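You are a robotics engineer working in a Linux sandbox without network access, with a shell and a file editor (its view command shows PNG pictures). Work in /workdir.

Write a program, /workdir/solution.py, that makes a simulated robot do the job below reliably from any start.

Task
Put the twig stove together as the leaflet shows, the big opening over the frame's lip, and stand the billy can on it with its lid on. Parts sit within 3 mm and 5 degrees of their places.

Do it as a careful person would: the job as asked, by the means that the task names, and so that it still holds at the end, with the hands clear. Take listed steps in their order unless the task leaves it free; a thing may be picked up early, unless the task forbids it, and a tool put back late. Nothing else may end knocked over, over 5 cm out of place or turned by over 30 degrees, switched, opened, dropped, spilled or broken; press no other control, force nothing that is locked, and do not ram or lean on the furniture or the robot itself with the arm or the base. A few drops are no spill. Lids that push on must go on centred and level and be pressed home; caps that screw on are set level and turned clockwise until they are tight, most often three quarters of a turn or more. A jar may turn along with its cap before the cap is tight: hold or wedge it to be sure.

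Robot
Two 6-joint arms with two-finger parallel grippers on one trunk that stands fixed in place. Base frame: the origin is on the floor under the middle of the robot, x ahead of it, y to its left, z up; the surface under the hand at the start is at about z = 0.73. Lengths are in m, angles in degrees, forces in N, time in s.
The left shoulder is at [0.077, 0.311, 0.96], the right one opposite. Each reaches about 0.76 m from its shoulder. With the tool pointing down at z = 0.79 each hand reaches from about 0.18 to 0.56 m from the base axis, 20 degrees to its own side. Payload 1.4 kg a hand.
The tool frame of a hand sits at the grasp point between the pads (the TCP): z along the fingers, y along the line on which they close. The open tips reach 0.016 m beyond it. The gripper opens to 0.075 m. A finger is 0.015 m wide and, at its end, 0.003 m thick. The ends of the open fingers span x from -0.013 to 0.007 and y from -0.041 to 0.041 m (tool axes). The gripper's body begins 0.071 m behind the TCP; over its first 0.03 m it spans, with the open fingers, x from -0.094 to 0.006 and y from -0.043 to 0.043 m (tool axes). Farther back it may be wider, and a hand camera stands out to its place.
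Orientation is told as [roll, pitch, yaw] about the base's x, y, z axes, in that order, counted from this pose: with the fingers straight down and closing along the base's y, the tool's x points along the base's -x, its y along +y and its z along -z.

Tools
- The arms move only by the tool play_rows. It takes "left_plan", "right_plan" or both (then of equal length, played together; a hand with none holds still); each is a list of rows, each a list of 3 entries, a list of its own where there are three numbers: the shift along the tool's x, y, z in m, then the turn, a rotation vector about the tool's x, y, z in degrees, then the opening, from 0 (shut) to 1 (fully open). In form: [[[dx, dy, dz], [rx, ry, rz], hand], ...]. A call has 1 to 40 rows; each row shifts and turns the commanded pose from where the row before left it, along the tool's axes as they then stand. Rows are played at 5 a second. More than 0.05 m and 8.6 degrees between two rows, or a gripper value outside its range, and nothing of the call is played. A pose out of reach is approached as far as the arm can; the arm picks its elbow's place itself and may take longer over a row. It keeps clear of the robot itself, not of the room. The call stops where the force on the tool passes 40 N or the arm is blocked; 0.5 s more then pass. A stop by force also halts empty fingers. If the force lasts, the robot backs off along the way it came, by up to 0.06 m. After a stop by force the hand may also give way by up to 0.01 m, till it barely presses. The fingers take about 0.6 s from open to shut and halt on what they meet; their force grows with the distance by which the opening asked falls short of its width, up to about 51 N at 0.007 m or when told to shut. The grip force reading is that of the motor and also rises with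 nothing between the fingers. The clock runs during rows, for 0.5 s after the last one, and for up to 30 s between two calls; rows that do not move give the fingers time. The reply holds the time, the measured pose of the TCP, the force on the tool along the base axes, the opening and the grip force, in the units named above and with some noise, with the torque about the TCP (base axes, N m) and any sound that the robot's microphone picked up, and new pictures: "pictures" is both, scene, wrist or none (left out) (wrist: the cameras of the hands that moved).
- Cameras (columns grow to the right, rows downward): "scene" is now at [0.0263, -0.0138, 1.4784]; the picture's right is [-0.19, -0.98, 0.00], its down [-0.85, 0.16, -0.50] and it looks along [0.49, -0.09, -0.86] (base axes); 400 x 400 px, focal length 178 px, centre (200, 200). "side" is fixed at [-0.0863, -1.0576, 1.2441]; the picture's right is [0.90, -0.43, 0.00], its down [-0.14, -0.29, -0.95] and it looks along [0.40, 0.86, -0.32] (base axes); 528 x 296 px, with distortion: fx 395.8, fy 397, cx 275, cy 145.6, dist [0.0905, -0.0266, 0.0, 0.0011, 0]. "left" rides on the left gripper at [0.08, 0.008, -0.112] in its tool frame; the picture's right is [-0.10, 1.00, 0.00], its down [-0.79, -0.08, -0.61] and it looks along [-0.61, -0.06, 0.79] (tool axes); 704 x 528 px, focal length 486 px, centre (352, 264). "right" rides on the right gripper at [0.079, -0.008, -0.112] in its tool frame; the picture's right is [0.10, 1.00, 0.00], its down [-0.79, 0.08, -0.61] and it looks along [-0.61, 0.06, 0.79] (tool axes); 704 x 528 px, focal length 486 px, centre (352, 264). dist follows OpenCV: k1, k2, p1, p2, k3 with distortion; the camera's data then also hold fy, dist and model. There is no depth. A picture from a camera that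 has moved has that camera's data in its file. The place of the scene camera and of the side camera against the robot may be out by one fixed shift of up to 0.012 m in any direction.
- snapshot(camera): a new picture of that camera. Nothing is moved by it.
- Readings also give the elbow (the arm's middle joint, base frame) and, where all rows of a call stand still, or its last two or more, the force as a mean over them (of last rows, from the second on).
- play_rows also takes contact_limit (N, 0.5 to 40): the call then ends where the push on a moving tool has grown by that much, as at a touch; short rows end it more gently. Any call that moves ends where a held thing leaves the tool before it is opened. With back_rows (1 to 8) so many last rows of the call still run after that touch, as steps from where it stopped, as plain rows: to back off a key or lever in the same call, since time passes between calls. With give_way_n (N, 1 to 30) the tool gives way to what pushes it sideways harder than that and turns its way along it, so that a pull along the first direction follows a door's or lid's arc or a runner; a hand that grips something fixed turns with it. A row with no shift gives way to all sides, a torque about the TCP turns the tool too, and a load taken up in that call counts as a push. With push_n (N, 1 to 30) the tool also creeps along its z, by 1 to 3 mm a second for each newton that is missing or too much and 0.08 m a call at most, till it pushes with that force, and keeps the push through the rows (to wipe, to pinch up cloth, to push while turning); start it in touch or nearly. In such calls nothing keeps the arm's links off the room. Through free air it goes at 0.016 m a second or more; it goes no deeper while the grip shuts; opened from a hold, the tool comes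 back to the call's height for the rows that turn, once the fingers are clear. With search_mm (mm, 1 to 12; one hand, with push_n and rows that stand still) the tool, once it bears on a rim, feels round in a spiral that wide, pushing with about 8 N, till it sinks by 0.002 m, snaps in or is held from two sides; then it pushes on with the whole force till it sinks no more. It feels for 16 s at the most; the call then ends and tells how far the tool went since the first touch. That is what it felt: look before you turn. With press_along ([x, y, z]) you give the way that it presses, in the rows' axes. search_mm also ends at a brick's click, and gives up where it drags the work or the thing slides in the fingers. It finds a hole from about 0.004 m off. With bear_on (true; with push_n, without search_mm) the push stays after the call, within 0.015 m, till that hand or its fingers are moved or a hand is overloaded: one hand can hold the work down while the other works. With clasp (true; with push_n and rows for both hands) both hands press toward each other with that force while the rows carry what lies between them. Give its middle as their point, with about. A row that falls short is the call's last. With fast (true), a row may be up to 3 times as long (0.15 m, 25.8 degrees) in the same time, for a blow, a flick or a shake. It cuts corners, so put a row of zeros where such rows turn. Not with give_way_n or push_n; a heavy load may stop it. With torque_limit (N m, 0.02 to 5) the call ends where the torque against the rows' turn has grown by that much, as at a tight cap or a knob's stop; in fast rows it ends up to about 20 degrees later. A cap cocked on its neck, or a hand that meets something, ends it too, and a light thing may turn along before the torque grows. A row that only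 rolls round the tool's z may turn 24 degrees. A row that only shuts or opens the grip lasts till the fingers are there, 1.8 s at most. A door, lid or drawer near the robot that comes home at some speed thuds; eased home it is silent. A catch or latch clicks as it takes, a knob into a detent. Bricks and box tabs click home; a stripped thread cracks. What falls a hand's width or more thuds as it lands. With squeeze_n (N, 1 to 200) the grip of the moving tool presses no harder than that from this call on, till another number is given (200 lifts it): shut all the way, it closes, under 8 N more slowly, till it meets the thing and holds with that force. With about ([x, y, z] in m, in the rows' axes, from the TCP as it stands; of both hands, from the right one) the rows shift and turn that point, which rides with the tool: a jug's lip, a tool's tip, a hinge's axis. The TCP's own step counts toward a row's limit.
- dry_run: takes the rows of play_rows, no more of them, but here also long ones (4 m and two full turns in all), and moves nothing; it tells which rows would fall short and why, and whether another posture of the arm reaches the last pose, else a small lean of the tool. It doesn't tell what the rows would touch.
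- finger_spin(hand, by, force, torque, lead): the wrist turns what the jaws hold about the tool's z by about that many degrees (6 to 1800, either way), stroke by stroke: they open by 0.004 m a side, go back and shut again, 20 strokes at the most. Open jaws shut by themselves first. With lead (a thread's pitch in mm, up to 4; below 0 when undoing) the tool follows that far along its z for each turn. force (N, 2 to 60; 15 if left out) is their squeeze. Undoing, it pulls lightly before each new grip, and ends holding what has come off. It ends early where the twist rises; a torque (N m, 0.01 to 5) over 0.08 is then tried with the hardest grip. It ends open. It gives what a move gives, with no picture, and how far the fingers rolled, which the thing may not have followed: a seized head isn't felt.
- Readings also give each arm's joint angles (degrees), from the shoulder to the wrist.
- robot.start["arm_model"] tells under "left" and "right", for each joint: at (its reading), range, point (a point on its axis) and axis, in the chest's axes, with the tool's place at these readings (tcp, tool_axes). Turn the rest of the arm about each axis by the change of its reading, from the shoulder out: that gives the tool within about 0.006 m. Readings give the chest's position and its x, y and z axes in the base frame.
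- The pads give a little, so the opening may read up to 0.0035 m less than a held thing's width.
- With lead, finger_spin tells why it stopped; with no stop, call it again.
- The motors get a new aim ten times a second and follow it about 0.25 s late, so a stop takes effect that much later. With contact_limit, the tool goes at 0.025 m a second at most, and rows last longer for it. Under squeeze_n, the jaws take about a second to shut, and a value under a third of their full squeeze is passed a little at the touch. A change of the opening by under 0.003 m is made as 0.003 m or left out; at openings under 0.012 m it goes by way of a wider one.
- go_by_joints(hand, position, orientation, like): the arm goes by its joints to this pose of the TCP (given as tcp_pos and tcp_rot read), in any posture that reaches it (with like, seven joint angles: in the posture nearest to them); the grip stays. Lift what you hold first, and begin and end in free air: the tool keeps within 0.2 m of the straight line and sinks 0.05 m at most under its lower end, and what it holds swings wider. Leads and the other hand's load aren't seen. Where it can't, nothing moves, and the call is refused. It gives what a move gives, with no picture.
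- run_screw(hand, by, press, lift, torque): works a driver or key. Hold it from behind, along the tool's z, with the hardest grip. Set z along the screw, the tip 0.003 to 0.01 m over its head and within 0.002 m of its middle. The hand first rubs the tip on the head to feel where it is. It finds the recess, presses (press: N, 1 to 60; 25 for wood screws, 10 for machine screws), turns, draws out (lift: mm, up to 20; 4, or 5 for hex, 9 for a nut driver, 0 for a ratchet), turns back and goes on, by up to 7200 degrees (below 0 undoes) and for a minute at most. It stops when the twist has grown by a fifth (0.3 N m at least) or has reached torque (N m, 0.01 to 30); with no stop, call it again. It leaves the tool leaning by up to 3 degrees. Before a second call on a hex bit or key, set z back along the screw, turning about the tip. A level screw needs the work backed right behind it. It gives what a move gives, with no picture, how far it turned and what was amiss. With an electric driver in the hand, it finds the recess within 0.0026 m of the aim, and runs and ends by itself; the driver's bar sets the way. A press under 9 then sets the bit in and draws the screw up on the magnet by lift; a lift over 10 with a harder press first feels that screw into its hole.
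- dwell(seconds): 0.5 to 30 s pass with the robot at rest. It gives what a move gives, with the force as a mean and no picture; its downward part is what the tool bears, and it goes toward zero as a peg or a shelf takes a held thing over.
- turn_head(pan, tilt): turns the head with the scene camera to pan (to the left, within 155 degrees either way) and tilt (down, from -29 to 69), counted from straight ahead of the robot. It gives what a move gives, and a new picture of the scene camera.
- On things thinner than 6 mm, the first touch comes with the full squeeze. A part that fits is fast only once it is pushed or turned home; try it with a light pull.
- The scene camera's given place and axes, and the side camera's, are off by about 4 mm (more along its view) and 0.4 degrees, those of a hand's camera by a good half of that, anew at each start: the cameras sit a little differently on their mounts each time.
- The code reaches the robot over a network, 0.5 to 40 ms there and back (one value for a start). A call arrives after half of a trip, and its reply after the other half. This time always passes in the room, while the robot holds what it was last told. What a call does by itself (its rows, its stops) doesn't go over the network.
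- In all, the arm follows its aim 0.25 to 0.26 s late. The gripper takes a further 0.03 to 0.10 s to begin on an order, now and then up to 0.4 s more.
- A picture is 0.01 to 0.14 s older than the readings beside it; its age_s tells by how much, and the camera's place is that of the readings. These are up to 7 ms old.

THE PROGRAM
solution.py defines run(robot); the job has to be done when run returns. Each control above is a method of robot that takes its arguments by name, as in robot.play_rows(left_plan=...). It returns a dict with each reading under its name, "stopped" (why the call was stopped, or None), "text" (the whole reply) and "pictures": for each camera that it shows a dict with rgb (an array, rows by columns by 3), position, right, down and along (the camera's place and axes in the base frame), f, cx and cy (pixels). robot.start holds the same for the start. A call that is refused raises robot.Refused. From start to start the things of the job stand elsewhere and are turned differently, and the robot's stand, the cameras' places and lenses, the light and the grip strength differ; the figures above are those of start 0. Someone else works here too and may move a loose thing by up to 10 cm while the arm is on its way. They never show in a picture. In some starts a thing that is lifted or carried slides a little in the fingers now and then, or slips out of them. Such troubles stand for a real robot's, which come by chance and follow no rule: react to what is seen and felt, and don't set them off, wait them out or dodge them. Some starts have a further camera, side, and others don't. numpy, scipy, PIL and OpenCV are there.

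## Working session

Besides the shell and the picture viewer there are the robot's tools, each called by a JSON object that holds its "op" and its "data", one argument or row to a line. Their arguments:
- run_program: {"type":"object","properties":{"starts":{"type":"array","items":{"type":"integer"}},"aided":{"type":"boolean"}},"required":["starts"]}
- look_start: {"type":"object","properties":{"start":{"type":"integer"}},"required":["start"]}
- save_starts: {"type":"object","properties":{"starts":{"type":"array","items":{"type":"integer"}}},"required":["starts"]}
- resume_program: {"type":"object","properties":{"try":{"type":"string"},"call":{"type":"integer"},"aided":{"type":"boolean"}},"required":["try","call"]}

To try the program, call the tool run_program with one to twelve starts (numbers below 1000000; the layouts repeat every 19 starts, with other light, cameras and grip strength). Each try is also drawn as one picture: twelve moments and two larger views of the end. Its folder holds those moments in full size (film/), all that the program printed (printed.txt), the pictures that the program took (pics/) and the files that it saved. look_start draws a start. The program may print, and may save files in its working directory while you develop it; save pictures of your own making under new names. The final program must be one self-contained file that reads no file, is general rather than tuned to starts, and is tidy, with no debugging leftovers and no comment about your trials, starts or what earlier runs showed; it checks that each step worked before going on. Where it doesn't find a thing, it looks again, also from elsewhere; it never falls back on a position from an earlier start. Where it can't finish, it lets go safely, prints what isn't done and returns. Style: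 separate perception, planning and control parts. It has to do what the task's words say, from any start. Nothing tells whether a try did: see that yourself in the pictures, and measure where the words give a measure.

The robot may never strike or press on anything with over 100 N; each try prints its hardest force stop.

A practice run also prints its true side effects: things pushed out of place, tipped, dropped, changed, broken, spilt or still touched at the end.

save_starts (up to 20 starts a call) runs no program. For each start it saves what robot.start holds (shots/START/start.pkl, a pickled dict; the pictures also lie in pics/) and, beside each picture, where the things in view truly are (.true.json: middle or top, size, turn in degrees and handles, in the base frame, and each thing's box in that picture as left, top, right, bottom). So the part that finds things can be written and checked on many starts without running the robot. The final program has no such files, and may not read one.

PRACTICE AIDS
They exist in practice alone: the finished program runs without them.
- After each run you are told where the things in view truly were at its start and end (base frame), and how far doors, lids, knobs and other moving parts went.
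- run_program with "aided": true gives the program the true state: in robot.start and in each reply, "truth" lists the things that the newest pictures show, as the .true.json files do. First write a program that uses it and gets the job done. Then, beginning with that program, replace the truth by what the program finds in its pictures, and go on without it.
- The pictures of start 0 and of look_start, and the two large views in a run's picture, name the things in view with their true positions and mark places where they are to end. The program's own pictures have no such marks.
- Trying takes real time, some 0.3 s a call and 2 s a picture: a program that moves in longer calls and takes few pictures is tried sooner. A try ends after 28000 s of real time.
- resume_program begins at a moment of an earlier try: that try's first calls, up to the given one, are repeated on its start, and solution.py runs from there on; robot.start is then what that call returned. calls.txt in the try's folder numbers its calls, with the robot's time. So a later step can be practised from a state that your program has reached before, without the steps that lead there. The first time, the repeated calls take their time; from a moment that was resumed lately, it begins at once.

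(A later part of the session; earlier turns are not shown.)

```bash
cd /workdir; wc -l src/*; cat build.sh; cat src/07_*
```

```text
   113 src/01_geometry.py
   114 src/02_kinematics.py
   203 src/03_shapes.py
   191 src/04_vision.py
    57 src/05_survey.py
   335 src/06_world.py
   120 src/06x_fallen.py
   519 src/07_plan.py
   116 src/07x_rescue.py
   249 src/08_control.py
   666 src/09_job.py
  2683 total
#!/bin/sh
cd /workdir; cat src/0*.py > solution.py; [ "$1" = final ] || cat dev/hook.py >> solution.py; [ "$1" = drop ] && cat dev/hook2.py >> solution.py; python3 -c "import ast;ast.parse(open('solution.py').read())"


# ======================================================================================================
# Planning: clearance and routes
# ======================================================================================================

ROUTE_MARGIN = 22 * MM
FAR_ENOUGH = 50 * MM
KIT_HEIGHT = 0.11
NEIGHBOUR_GAP = 0.165
MAP_CELL, MAP_CORNER, MAP_SIZE = 2 * MM, np.array([0.1, -0.6]), np.array([400, 600])
PARKED = {side: backward(side, shift(0.27, y, 1.0) @ TOOL_DOWN)[0] for side, y in ((LEFT, 0.42), (RIGHT, -0.42))}


class Patch:
    """The kit's own part of the bench. Beside and behind it stand other people's things and the leaflet."""

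    def __init__(self, footprints, bare_to=0.0):
        points, middles = np.vstack(footprints), [(f[:, 1].min() + f[:, 1].max()) / 2 for f in footprints]
        sides, cells = ConvexHull(points).equations, MAP_CORNER + MAP_CELL * np.indices(MAP_SIZE).transpose(1, 2, 0)
        self.rim = 22 * MM - (cells @ sides[:, :2].T + sides[:, 2]).max(-1)
        left, right = max(max(middles) + NEIGHBOUR_GAP, bare_to) / MM, (min(middles) - NEIGHBOUR_GAP) / MM
        bench, back, wide = BENCH_Z / MM, points[:, 0].max() / MM + 15, (-2000, 2000)
        self.surroundings = room = Shape()
        room.bulk((200, 2000), (left, 2000), (0, bench + 30))
        room.bulk((470, 2000), (left, 2000), (0, bench + 195))
        room.bulk((200, 2000), (right, -2000), (0, bench + 195))
        for height in range(0, 400, 50):
            room.bulk((back + 0.35 * height, 2000), wide, (0, bench + height + 50))
        room.bulk((-2000, 140), wide, (0, 900))                                        # the robot's stand
        room.bulk((-2000, 70), (-90, 90), (0, 2000))                                   # and its neck

    def room(self, solids, points):
        """How far points are, seen from above, from solids and from the patch's rim; below 0 beyond them."""
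        def cells(places):
            return np.clip((places[..., :2] - MAP_CORNER) / MAP_CELL + 0.5, 0, MAP_SIZE - 1).astype(np.int32)

        free = np.ones(MAP_SIZE, np.uint8)
        for shape, place in solids:
            cv2.fillConvexPoly(free, cv2.convexHull(cells(apply(place, shape.points))[:, ::-1].copy()), 0)
        outside, inside = (cv2.distanceTransform(part, cv2.DIST_L2, 5) for part in (free, 1 - free))
        return np.minimum((outside - inside) * MAP_CELL, self.rim)[tuple(np.moveaxis(cells(points), -1, 0))]


def distance_to(solids, points):
    """Distance of points from solids, which are (shape, pose), as far as it matters."""
    result = np.full(points.shape[:-1], 2.2 * FAR_ENOUGH)
    for shape, place in solids:
        local = apply(inverse(place), points.reshape(-1, 3)).reshape(points.shape)
        near = np.maximum(shape.points.min(0) - local, local - shape.points.max(0)).max(-1) < result
        result[near] = np.minimum(result[near], shape.distance(local[near]))
    return result


def solids_of(scene, but=()):
    return [(thing.shape, place) for thing, place in scene.items() if thing not in but]


class Space:
    """The room that one arm has among solids, at one opening of its fingers and with one load.

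    The hand is meant to work near the close solids, so its distance from those counts fourfold.
    """

    def __init__(self, patch, arm, solids, opening, close=(), load=(), other_arm=None, floor=BENCH_Z):
        self.patch, self.arm, self.solids, self.opening = patch, arm, solids, opening
        self.close, self.load, self.other_arm, self.floor = close, load, other_arm, floor

    def clearance(self, joints):
        centres, radii = arm_balls(self.arm.side, joints, self.opening, self.load)
        distance = np.minimum(distance_to(self.solids, centres), self.patch.surroundings.distance(centres))
        distance = np.minimum(distance, centres[..., 2] - self.floor)
        if self.other_arm:
            between = cdist(centres.reshape(-1, 3), self.other_arm[0]) - self.other_arm[1] - 15 * MM
            distance = np.minimum(distance, between.min(1).reshape(distance.shape))
        distance = np.minimum(distance - radii, 4 * (distance_to(self.close, centres) - radii))
        return np.minimum(distance.min(-1), FAR_ENOUGH)


def joint_line(side, a, b, step):
    """Postures from a (left out) to b, the hand moving by about step between them."""
    ends = forward(side, np.array([a, b])).tool[:, :3, 3]
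    count = int(np.ceil((np.linalg.norm(ends[1] - ends[0]) + 0.2 * abs(b - a).max()) / step))
    return np.linspace(a, b, max(count, 1) + 1)[1:]


def plan_route(space, goal, random):
    """Corner postures of a short clear way to goal, or None: a lazily checked random roadmap."""
    arm, ends = space.arm, np.array([space.arm.joints, goal])
    tools, end_clearance = forward(arm.side, ends).tool, space.clearance(ends)

    def clear(joints):
        away = cdist(forward(arm.side, joints).tool[:, :3, 3], tools[:, :3, 3])
        return space.clearance(joints) > np.minimum((end_clearance - 2 * MM + 0.15 * away).min(1), ROUTE_MARGIN)

    if clear(joint_line(arm.side, *ends, 8 * MM)).all():
        return [goal]
    rises = [raised(tool, height) for tool in tools for height in (0.02, 0.05, 0.09, 0.13, 0.18)]
    scattered = tools[np.arange(200) % 2] @ twist(random.normal(size=(200, 6)) * np.repeat([0, 10 * DEG], 3))
    scattered[:, :3, 3] += random.normal(size=(200, 3)) * (0.05, 0.07, 0.05) + (-0.03, 0, 0.07)
    joints, slack = arm.solve(np.vstack([rises, scattered]))
    nodes = np.vstack([joints[slack > 2], PARKED[arm.side]])
    nodes = np.vstack([ends, nodes[clear(nodes)]])
    tips = forward(arm.side, nodes).tool[:, :3, 3]
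    cost, checked = cdist(tips, tips) + 0.15 * cdist(nodes, nodes) + 0.02, set()
    for _ in range(1000):
        towards_goal, way = dijkstra(cost, indices=1, return_predecessors=True)[1], [0]
        if towards_goal[0] < 0:
            break
        while way[-1] != 1:
            way.append(towards_goal[way[-1]])
        for a, b in zip(way, way[1:]):
            if (a, b) not in checked and not clear(joint_line(arm.side, nodes[a], nodes[b], 8 * MM)).all():
                cost[a, b] = cost[b, a] = 0
                break
            checked.add((a, b))
        else:
            return nodes[way[1:]]
    return None


# ======================================================================================================
# Planning: grips, and which arm takes which part to which seat
# ======================================================================================================

Grips = namedtuple('Grips', 'tools tilts widths opening rise')
Step = namedtuple('Step', 'parts base seats fitting')
Fitting = namedtuple('Fitting', 'depth push leeway hang play')
Move = namedtuple('Move', 'merit arm part grip seat')

HOVER = 12 * MM
THINNEST = 0.6 * MM                                  # of what the fingers may hold
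AMPLE, PLENTY, GOOD, USABLE = 16, 12, 7, 1.5         # merits: a move's least slack, or clearance in mm


def grips(anchors, width, opening, rise, tilts=(-8, 0, 10, 20, 28, 36, 43, 50, 56)):
    """Tool poses in a thing's axes that pinch it across y at each anchor, from either end, at each tilt."""
    cases = list(itertools.product(anchors, (0, 180), tilts))
    tools = [anchor @ turn('z', flip) @ turn('y', -tilt) @ TOOL_DOWN @ shift(z=-PAD_MIDDLE)
             for anchor, flip, tilt in cases]
    return Grips(np.array(tools), np.array([abs(tilt) for *_, tilt in cases]),
                 (max(THINNEST, (width - 4) * MM), (width + 4) * MM), opening * MM / FULL_OPENING, rise * MM)


PLATE_GRIPS = grips([shift(x * MM, 0, 87 * MM) for x in (-20, 0, 20)], width=2, opening=24, rise=34)
GRIPS = {
    FEED_PLATE: PLATE_GRIPS,
    VENT_PLATE: PLATE_GRIPS,
    GRATE: grips([shift(z=32 * MM) @ turn('z', 90)], width=6, opening=28, rise=30),
    BAR: grips([shift(z=22 * MM)], width=2, opening=22, rise=26),
    CAN: grips([turn('z', a) @ shift(0, 42.5 * MM, 57 * MM) for a in range(0, 360, 20)], width=5, opening=28, rise=34),
    LID: grips([shift(z=24 * MM) @ turn('z', a) for a in range(0, 180, 20)], width=19, opening=44, rise=30),
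    FRAME: grips([turn('z', a) @ shift(52 * MM, 52 * MM, 58 * MM) @ turn('z', b)
                  for a in range(0, 360, 90) for b in (0, 90)], width=13, opening=40, rise=66),
}


def equal_turns(shape, any_turn=False):
    """The turns about its own axis in which a part may take its seat."""
    every = 20 if any_turn or not shape.symmetry else 360 // shape.symmetry
    return np.array([turn('z', angle) for angle in range(0, 360, every)])


def lift_out(part, scene):
    """How far a part has to rise to be clear of what it stands in or on."""
    heights = np.arange(26, 130, 4) * MM
    points = apply(scene[part], part.shape.skeleton) + heights[:, None, None] * (0, 0, 1)
    below = [(part.parent.shape, scene[part.parent])] if part.parent in scene else []
    return heights[np.argmax(distance_to(below, points).min(1) > HOVER)]


def merits(arm, tools, heights, space=None):
    """The merit of each tool pose with the vertical way over it: reach, and clearance if a space is given."""
    joints, slack = arm.solve(tools[..., None, :, :] + [shift(z=height) - np.eye(4) for height in heights])
    merit = np.minimum(slack.min(-1), AMPLE)
    within = merit > 0
    if space and within.any():
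        merit[within] = np.minimum(merit[within], space.clearance(joints[within]).min(-1) / MM)
    return merit


def nearness(sites):
    """By how much a site lowers merits: far out, the hands are less steady and the cameras see less."""
    return np.clip(1 - (sites[..., 0, 3] - 0.5) / 0.16, 0.35, 1)


class MovePlanner:
    """Rates the ways in which the arms can take parts to their seats in a scene, real or imagined."""

    def __init__(self, world, patch):
        self.world, self.patch = world, patch

    def workspace(self, arm, part, solids, place):
        """The room for a hand that handles a part, close to the solids that stand at a place."""
        close, others = [], []
        for shape, at in solids:
            (close if np.linalg.norm((at - place)[:2, 3]) < 80 * MM else others).append((shape, at))
        return Space(self.patch, arm, others, GRIPS[part.shape].opening, close)

    def picks(self, arm, part, scene):
        """The grips in which an arm can take up a part, or the one in which it holds it, and their merits."""
        if part.parent is arm.tool:
            by_edges = part.shape.sheet and abs(part.local[1, 1]) < 0.7
            return inverse(part.local)[None], np.array([-1 if by_edges else AMPLE])
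        if part not in scene:
            return np.zeros((0, 4, 4)), np.zeros(0)
        options = GRIPS[part.shape]
        heights = np.linspace(0, max(options.rise, lift_out(part, scene)), 3)
        space = self.workspace(arm, part, solids_of(scene), scene[part.root])
        merit = merits(arm, scene[part] @ options.tools, heights, space)
        merit = np.minimum(merit, AMPLE - 0.002 * options.tilts ** 2)
        return options.tools[merit > 0], merit[merit > 0]

    def ease(self, part, scene):
        """The mean merit of the nine best grips on a part, since a seat may suit only some of them."""
        return np.sort(np.concatenate([self.picks(arm, part, scene)[1] for arm in self.world.arms]))[-9:].sum() / 9

    def moves(self, step, scene, any_turn=False):
        """The best way to share out a step's parts among its seats, as a list of moves."""
        table = {}
        for part in step.parts:
            picks = {arm: self.picks(arm, part, scene) for arm in self.world.arms}
            for k in range(len(step.seats)):
                table[part, k] = max((self.move(arm, part, picks[arm], step, k, scene, any_turn) for arm in picks),
                                     key=lambda move: move.merit)
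        choices = [[table[pair] for pair in zip(step.parts, order)]
                   for order in itertools.permutations(range(len(step.seats)))]
        return max(choices, key=lambda moves: min(m.merit for m in moves) + 0.1 * sum(m.merit for m in moves))

    def move(self, arm, part, picks, step, k, scene, any_turn=False):
        """The best way for an arm to take a part, in one of these grips, to a step's seat number k."""
        (tools, picking), base = picks, scene[step.base]
        if not len(tools):
            return Move(-100, arm, part, None, step.seats[k])
        seats = step.seats[k] @ equal_turns(part.shape, any_turn and part.shape is CAN)
        placing = (base @ seats[:, None] @ tools).reshape(-1, 4, 4)
        heights = np.linspace(0, max(step.fitting.depth + HOVER, GRIPS[part.shape].rise), 4)
        reach = np.minimum(merits(arm, placing, heights), np.tile(picking, len(seats)))
        best = np.argsort(-reach)[:40]
        beside = [(part.shape, base @ seat) for seat in step.seats[:k] + step.seats[k + 1:]]
        space = self.workspace(arm, part, solids_of(scene, [part]) + beside, base)
        merit = np.minimum(reach[best], merits(arm, placing[best], heights, space))
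        turned, grip = divmod(best[merit.argmax()], len(tools))
        return Move(merit.max(), arm, part, tools[grip], seats[turned])

    def rehearse(self, steps, scene, enough=0.0):
        """The least merit of all moves of these steps; the count ends once it is under enough."""
        scene, least, share = dict(scene), AMPLE, nearness(scene[steps[0].base])
        for step in steps:
            for move in self.moves(step, scene, any_turn=True):
                scene[move.part], least = scene[step.base] @ move.seat, min(least, share * move.merit)
            if least < enough:
                break
        return least

    def reach(self, step, scene, bases):
        """By reach alone, a step's merit for each of many places of its base."""
        table = np.full((len(step.parts), len(step.seats), len(bases)), -1.0)
        scene = {thing: scene[thing] for thing in scene if thing.root in [part.root for part in step.parts]}
        for arm in self.world.arms:
            picks = [self.picks(arm, part, scene) for part in step.parts]
            tools = np.vstack([tools for tools, _ in picks])
            if not len(tools):
                continue
            tools, index = np.unique(tools, axis=0, return_inverse=True)
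            shares = np.split(index.ravel(), np.cumsum([len(picking) for _, picking in picks]))
            for (k, seat), turned in itertools.product(enumerate(step.seats), equal_turns(step.parts[0].shape)):
                near = np.linalg.norm((bases @ seat)[:, :2, 3] - SHOULDER[arm.side][:2], axis=1) < 0.68
                placing = merits(arm, bases[near, None] @ (seat @ turned @ tools), [step.fitting.depth + HOVER])
                for row, share, (_, picking) in zip(table[:, k], shares, picks):
                    row[near] = np.maximum(row[near], np.minimum(placing[:, share], picking).max(1, initial=-1))
        return np.max([table[range(len(order)), order].min(0)
                       for order in itertools.permutations(range(len(step.seats)))], 0)


# ======================================================================================================
# Planning: shifting things on the bench, so that the arms reach them
# ======================================================================================================

Stroke = namedtuple('Stroke', 'merit arm thing handle grip goal')

BENCH_MARGIN, SHORTEST_STROKE = 7 * MM, 11 * MM
HOLDER_LEEWAY, HOLDER_TURN = 36 * MM, 18
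WAY_COST, STROKE_COST = 20, 1.5                      # in merit: of each metre of sliding, and of each stroke


def spots(places):
    """Coordinates of places on the bench in which distances tell how far a thing's rim has to slide."""
    return np.concatenate([places[..., :2, 3], 0.07 * places[..., :2, 0]], -1)


def keeps_clear(room, way):
    """Whether there is room enough after so long a way; near its start (the first) it may be as tight as there."""
    return room > np.minimum(BENCH_MARGIN, room[0] - 3 * MM + 0.3 * way)


class BenchPlanner(MovePlanner):
    """Finds better places for things on the bench, and the strokes that take them there."""

    def imagined(self, thing, place, scene):
        """The scene with a thing, and all that it carries, at another place."""
        change = place @ inverse(scene[thing])
        return {**scene, **{member: change @ scene[member] for member in self.world.family(thing)}}

    def room_for(self, thing, places, scene):
        """Clearance of a thing at these places from the other things and from the patch's rim."""
        group = self.world.family(thing)
        points = np.vstack([apply(at, shape.skeleton) for shape, at in self.world.members(group)] + [np.zeros(3)])
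        points = points[np.unique(np.round(points[:, :2] / (5 * MM)), axis=0, return_index=True)[1]]
        return self.patch.room(solids_of(scene, group), apply(places, points)).min(-1)

    def places_around(self, thing, centre, reach, spacing, turns, scene):
        """Free places for a thing on a grid around centre."""
        offsets = np.arange(-(reach // spacing), reach // spacing + 1) * spacing
        x, y, yaw = (axis.ravel() for axis in np.meshgrid(offsets, offsets, turns))
        x, y, yaw = np.array([x + centre[0, 3], y + centre[1, 3], yaw + yaw_of(centre)])[:, np.hypot(x, y) <= reach]
        places = twist(np.column_stack([x, y, 0 * x + BENCH_Z, 0 * x, 0 * x, yaw * DEG]))
        return places[self.room_for(thing, places, scene) > BENCH_MARGIN]

    def stroke(self, thing, goal, scene):
        """The best way for a free hand to slide a thing straight to goal, or None."""
        group = self.world.family(thing)
        path = np.vstack([[scene[thing]], line(scene[thing], goal, 10)])
        way = np.linalg.norm(spots(path) - spots(path[0]), axis=1)
        if not keeps_clear(self.room_for(thing, path, scene) + 2 * MM, way).all():
            return None
        handles = [member for member in group if member.shape in GRIPS
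                   and (member is thing or thing.shape is REST or member.shape in (FEED_PLATE, VENT_PLATE))]
        found = []
        for arm, handle in itertools.product(self.world.arms, handles):
            tools, merit = self.picks(arm, handle, scene)
            if self.world.held(arm) or not len(tools):
                continue
            options, grip = GRIPS[handle.shape], inverse(scene[thing]) @ scene[handle] @ tools
            on_the_way = Space(self.patch, arm, solids_of(scene, group), options.opening)
            merit = np.minimum(merit, merits(arm, path[:, None] @ grip, [0], on_the_way).min(0))
            merit = np.minimum(merit, merits(arm, goal @ grip, [0, options.rise / 2, options.rise], on_the_way))
            found.append(Stroke(merit.max() - 3 * (handle is not thing), arm, thing, handle, tools[merit.argmax()], goal))
        return max((stroke for stroke in found if stroke.merit > USABLE), key=lambda s: s.merit, default=None)

    def better_place(self, thing, worth, scene, turns=(0,)):
        """The stroke that does most for the worth of a scene by shifting a thing, or None. Holders stay near home."""
        if thing.shape in GRIPS:
            price, places = WAY_COST, self.places_around(thing, scene[thing], 0.2, 40 * MM, turns, scene)
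        else:
            price, places = 3 * WAY_COST, self.places_around(thing, thing.home, HOLDER_LEEWAY, HOLDER_LEEWAY / 3.01,
                                                             np.linspace(-HOLDER_TURN, HOLDER_TURN, 5), scene)
        ways = np.linalg.norm(spots(places) - spots(scene[thing]), axis=1)
        costs = np.where(ways > SHORTEST_STROKE, STROKE_COST + price * ways, np.inf)
        now = worth(scene)
        best, chosen = now if now > USABLE else -np.inf, None
        for k in np.argsort(costs)[:300]:
            if PLENTY - costs[k] <= best:
                break
            value = min(worth(self.imagined(thing, places[k], scene)), PLENTY)
            stroke = self.stroke(thing, places[k], scene) if value > max(best + costs[k], USABLE) else None
            if stroke:
                best, chosen = value - costs[k], stroke
        return chosen

    def free_place(self, arm, part, grip, scene):
        """The merit of putting a part down in this grip, and the free place on the bench for it, near its home."""
        places = self.places_around(part, part.home, 0.5, 20 * MM, np.arange(-180, 180, 30), scene)
        options = GRIPS[part.shape]
        space = Space(self.patch, arm, solids_of(scene, [part]), options.opening)
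        merit = merits(arm, places @ grip, [0, options.rise], space)
        if not (merit > 0).any():
            return -1, None
        costs = 2 * WAY_COST * np.linalg.norm(spots(places) - spots(part.home), axis=1)
        best = np.argmax(np.where(merit > 0, merit - costs, -np.inf))
        return merit[best], places[best]


class SitePlanner:
    """Finds the frame a site at which the arms reach the seats of some steps, and a way to slide it there."""

    def __init__(self, planner, frame, steps, scene):
        self.planner, self.frame, self.steps = planner, frame, steps
        sites = planner.places_around(frame, scene[frame], 0.3, 14 * MM, np.arange(-180, 180, 12), {})
        self.places = np.vstack([[scene[frame]], sites])
        tree = KDTree(spots(self.places))
        self.links = tree.sparse_distance_matrix(tree, 21 * MM, output_type='coo_matrix').tocsr()
        self.apart = np.linalg.norm(tree.data - tree.data[0], axis=1)
        self.reach = np.full(len(self.places), float(AMPLE))
        for step in steps:
            if step.base is frame and step.parts[0].shape is not CAN:
                usable = self.reach > USABLE
                self.reach[usable] = np.minimum(self.reach[usable], planner.reach(step, scene, self.places[usable]))
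        self.reach *= nearness(self.places)

    def _ways(self, scene):
        """For each site the cost of the way there, and the site before it on that way."""
        free = keeps_clear(self.planner.room_for(self.frame, self.places, scene), self.apart)
        lengths, before = dijkstra(self.links.multiply(np.where(free, 1, 1000)), indices=0, limit=1,
                                   return_predecessors=True)
        return np.where(self.reach > USABLE, WAY_COST * lengths, np.inf), before

    def _strokes(self, site, before, scene):
        """The strokes, three at most, that take the frame along the way to a site; none if there are no such."""
        way, strokes = [], []
        while site > 0:
            way, site = way + [site], before[site]
        while way and len(strokes) < 3:
            tries = ((k, self.planner.stroke(self.frame, self.places[way[k]], scene)) for k in range(0, len(way), 2))
            left, stroke = next((pair for pair in tries if pair[1]), (0, None))
            if not stroke:
                return []
            way, strokes = way[:left], strokes + [stroke]
            scene = self.planner.imagined(self.frame, stroke.goal, scene)
        return [] if way else strokes

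    def promise(self, scene):
        """By reach alone, the merit of the best site that the things of a scene leave open, less part of its cost."""
        return (self.reach - self._ways(scene)[0] / 3).max()

    def best(self, scene):
        """The merit of the best site in a scene, and the first stroke towards it."""
        costs, before = self._ways(scene)
        score, merit, first = -100, -100, None
        for k in np.argsort(costs - self.reach)[:80]:
            if self.reach[k] - costs[k] < score + 0.5:
                break
            needed = max(USABLE, score + costs[k])
            exact = self.planner.rehearse(self.steps, self.planner.imagined(self.frame, self.places[k], scene), needed)
            strokes = self._strokes(k, before, scene) if exact > needed else []
            if strokes and exact - STROKE_COST * (len(strokes) - 1) > needed:
                score, merit, first = exact - costs[k] - STROKE_COST * (len(strokes) - 1), exact, strokes[0]
        return merit, first

    def plan(self, scene, movable):
        """The same, but if no good site is open, the first stroke may take another thing out of the way."""
        merit, first = self.best(scene)
        for thing in movable:
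            stroke = self.planner.better_place(thing, self.promise, scene) if merit < GOOD else None
            if stroke:
                cleared = self.best(self.planner.imagined(thing, stroke.goal, scene))[0]
                if cleared > max(merit + STROKE_COST, USABLE):
                    merit, first = cleared, stroke
        return merit, first


# ======================================================================================================
# Planning: where a hand camera should look from
# ======================================================================================================

View = namedtuple('View', 'worth arm joints')


def live_space(world, patch, arm, opening=None, other_postures=()):
    """The room that an arm has now. While a thing is lost, that is only what lies above the kit."""
    other = world.other(arm)
    floor = BENCH_Z + KIT_HEIGHT * any(thing.lost for thing in world.things)
    centres, radii = arm_balls(other.side, np.array([other.joints, *other_postures]), other.opening, world.load(other))
    return Space(patch, arm, solids_of(world.scene()), arm.opening if opening is None else opening, load=world.load(arm),
                 other_arm=(centres.reshape(-1, 3), np.tile(radii, len(centres))), floor=floor)


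class ViewPlanner:
    """Draws camera poses that an arm can take around a point, and rates what they would show."""

    def __init__(self, world, space, random):
        self.world, self.space, self.arm, self.random = world, space, space.arm, random

    def _poses(self, middle, distances, elevations, avoid):
        count = 5000
        azimuth, roll = self.random.uniform(-np.pi, np.pi, (2, count))
        angles = np.column_stack([azimuth, np.pi / 2 + self.random.uniform(*elevations, count) * DEG, roll])
        cameras = np.tile(np.eye(4), (count, 1, 1))
        cameras[:, :3, :3] = Rotation.from_euler('ZYZ', angles).as_matrix()
        cameras[:, :3, 3] = middle - cameras[:, :3, 2] * self.random.uniform(*distances, (count, 1))
        cameras = cameras @ turn('x', -9)
        joints, slack = self.arm.solve(cameras @ inverse(self.arm.camera.local))
        keep = slack > 8
        for place in avoid:
            keep &= np.linalg.norm(cameras[:, :3, 3] - place, axis=1) > 0.08
        cameras, joints = cameras[keep][:400], joints[keep][:400]
        keep = self.space.clearance(joints) > 30 * MM if len(joints) else []
        return list(zip(cameras[keep], joints[keep]))[:50]

    def _ranked(self, poses, worth):
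        views = [View(worth(camera) - 0.02 * abs(joints - self.arm.joints).max(), self.arm, joints)
                 for camera, joints in poses]
        return sorted(views, key=lambda view: -view.worth)

    def whole(self, thing, avoid):
        """Views, best first, that show all of a thing; on the bench, however it is turned."""
        group, halo = self.world.family(thing), Shape()
        points = np.vstack([apply(at, shape.skeleton) for shape, at in self.world.members(group)])
        radius, height = np.hypot(*points[:, :2].T).max(), points[:, 2].max()
        halo.circle((0, 0, 0), radius / MM)
        halo.circle((0, 0, height / MM), 0.7 * radius / MM)
        middle = apply(thing.pose, np.array([0, 0, height / 3]))

        def worth(camera):
            if thing.on_bench and not thing.fallen:
                share = len(self.world.shown(self.arm, camera, group, [(halo, np.eye(4))]).points) / len(halo.points)
            else:
                share = 3 * len(self.world.shown(self.arm, camera, group).points) / len(thing.shape.points)
            edge_on = thing.shape.edge_on((inverse(thing.pose) @ camera)[:3, 3])
            return share - edge_on - np.linalg.norm(camera[:3, 3] - middle)

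        near = self._poses(middle, (0.17 + radius, 0.27 + radius), (32, 75), avoid)
        return self._ranked(near or self._poses(middle, (0.2 + radius, 0.42 + radius), (15, 75), avoid), worth)

    def fitting(self, part, base):
        """Views, best first, that tell where a part is against its base."""
        lever = np.diag([1, 1, 0.3, 0.05 ** 2, 0.05 ** 2, 0.05 ** 2 * bool(part.shape.symmetry)])

        def doubt(camera, thing):
            slopes = self.world.shown(self.arm, camera, [thing]).slopes
            usable = len(slopes) > 2 * FEWEST_POINTS and not thing.shape.edge_on((inverse(thing.pose) @ camera)[:3, 3])
            information = edge_information(slopes, np.full(len(slopes), 0.15 * usable))[0]
            return np.linalg.inv(information + np.linalg.inv(spread(4, 4)))

        def worth(camera):
            return -np.sqrt(np.trace((doubt(camera, part) + doubt(camera, base)) @ lever)) / MM

        middle = part.pose[:3, 3] * (1, 1, 0) + (0, 0, (3 * part.pose[2, 3] + base.pose[2, 3]) / 4)
        return self._ranked(self._poses(middle, (0.22, 0.36), (15, 60), ()), worth)
```

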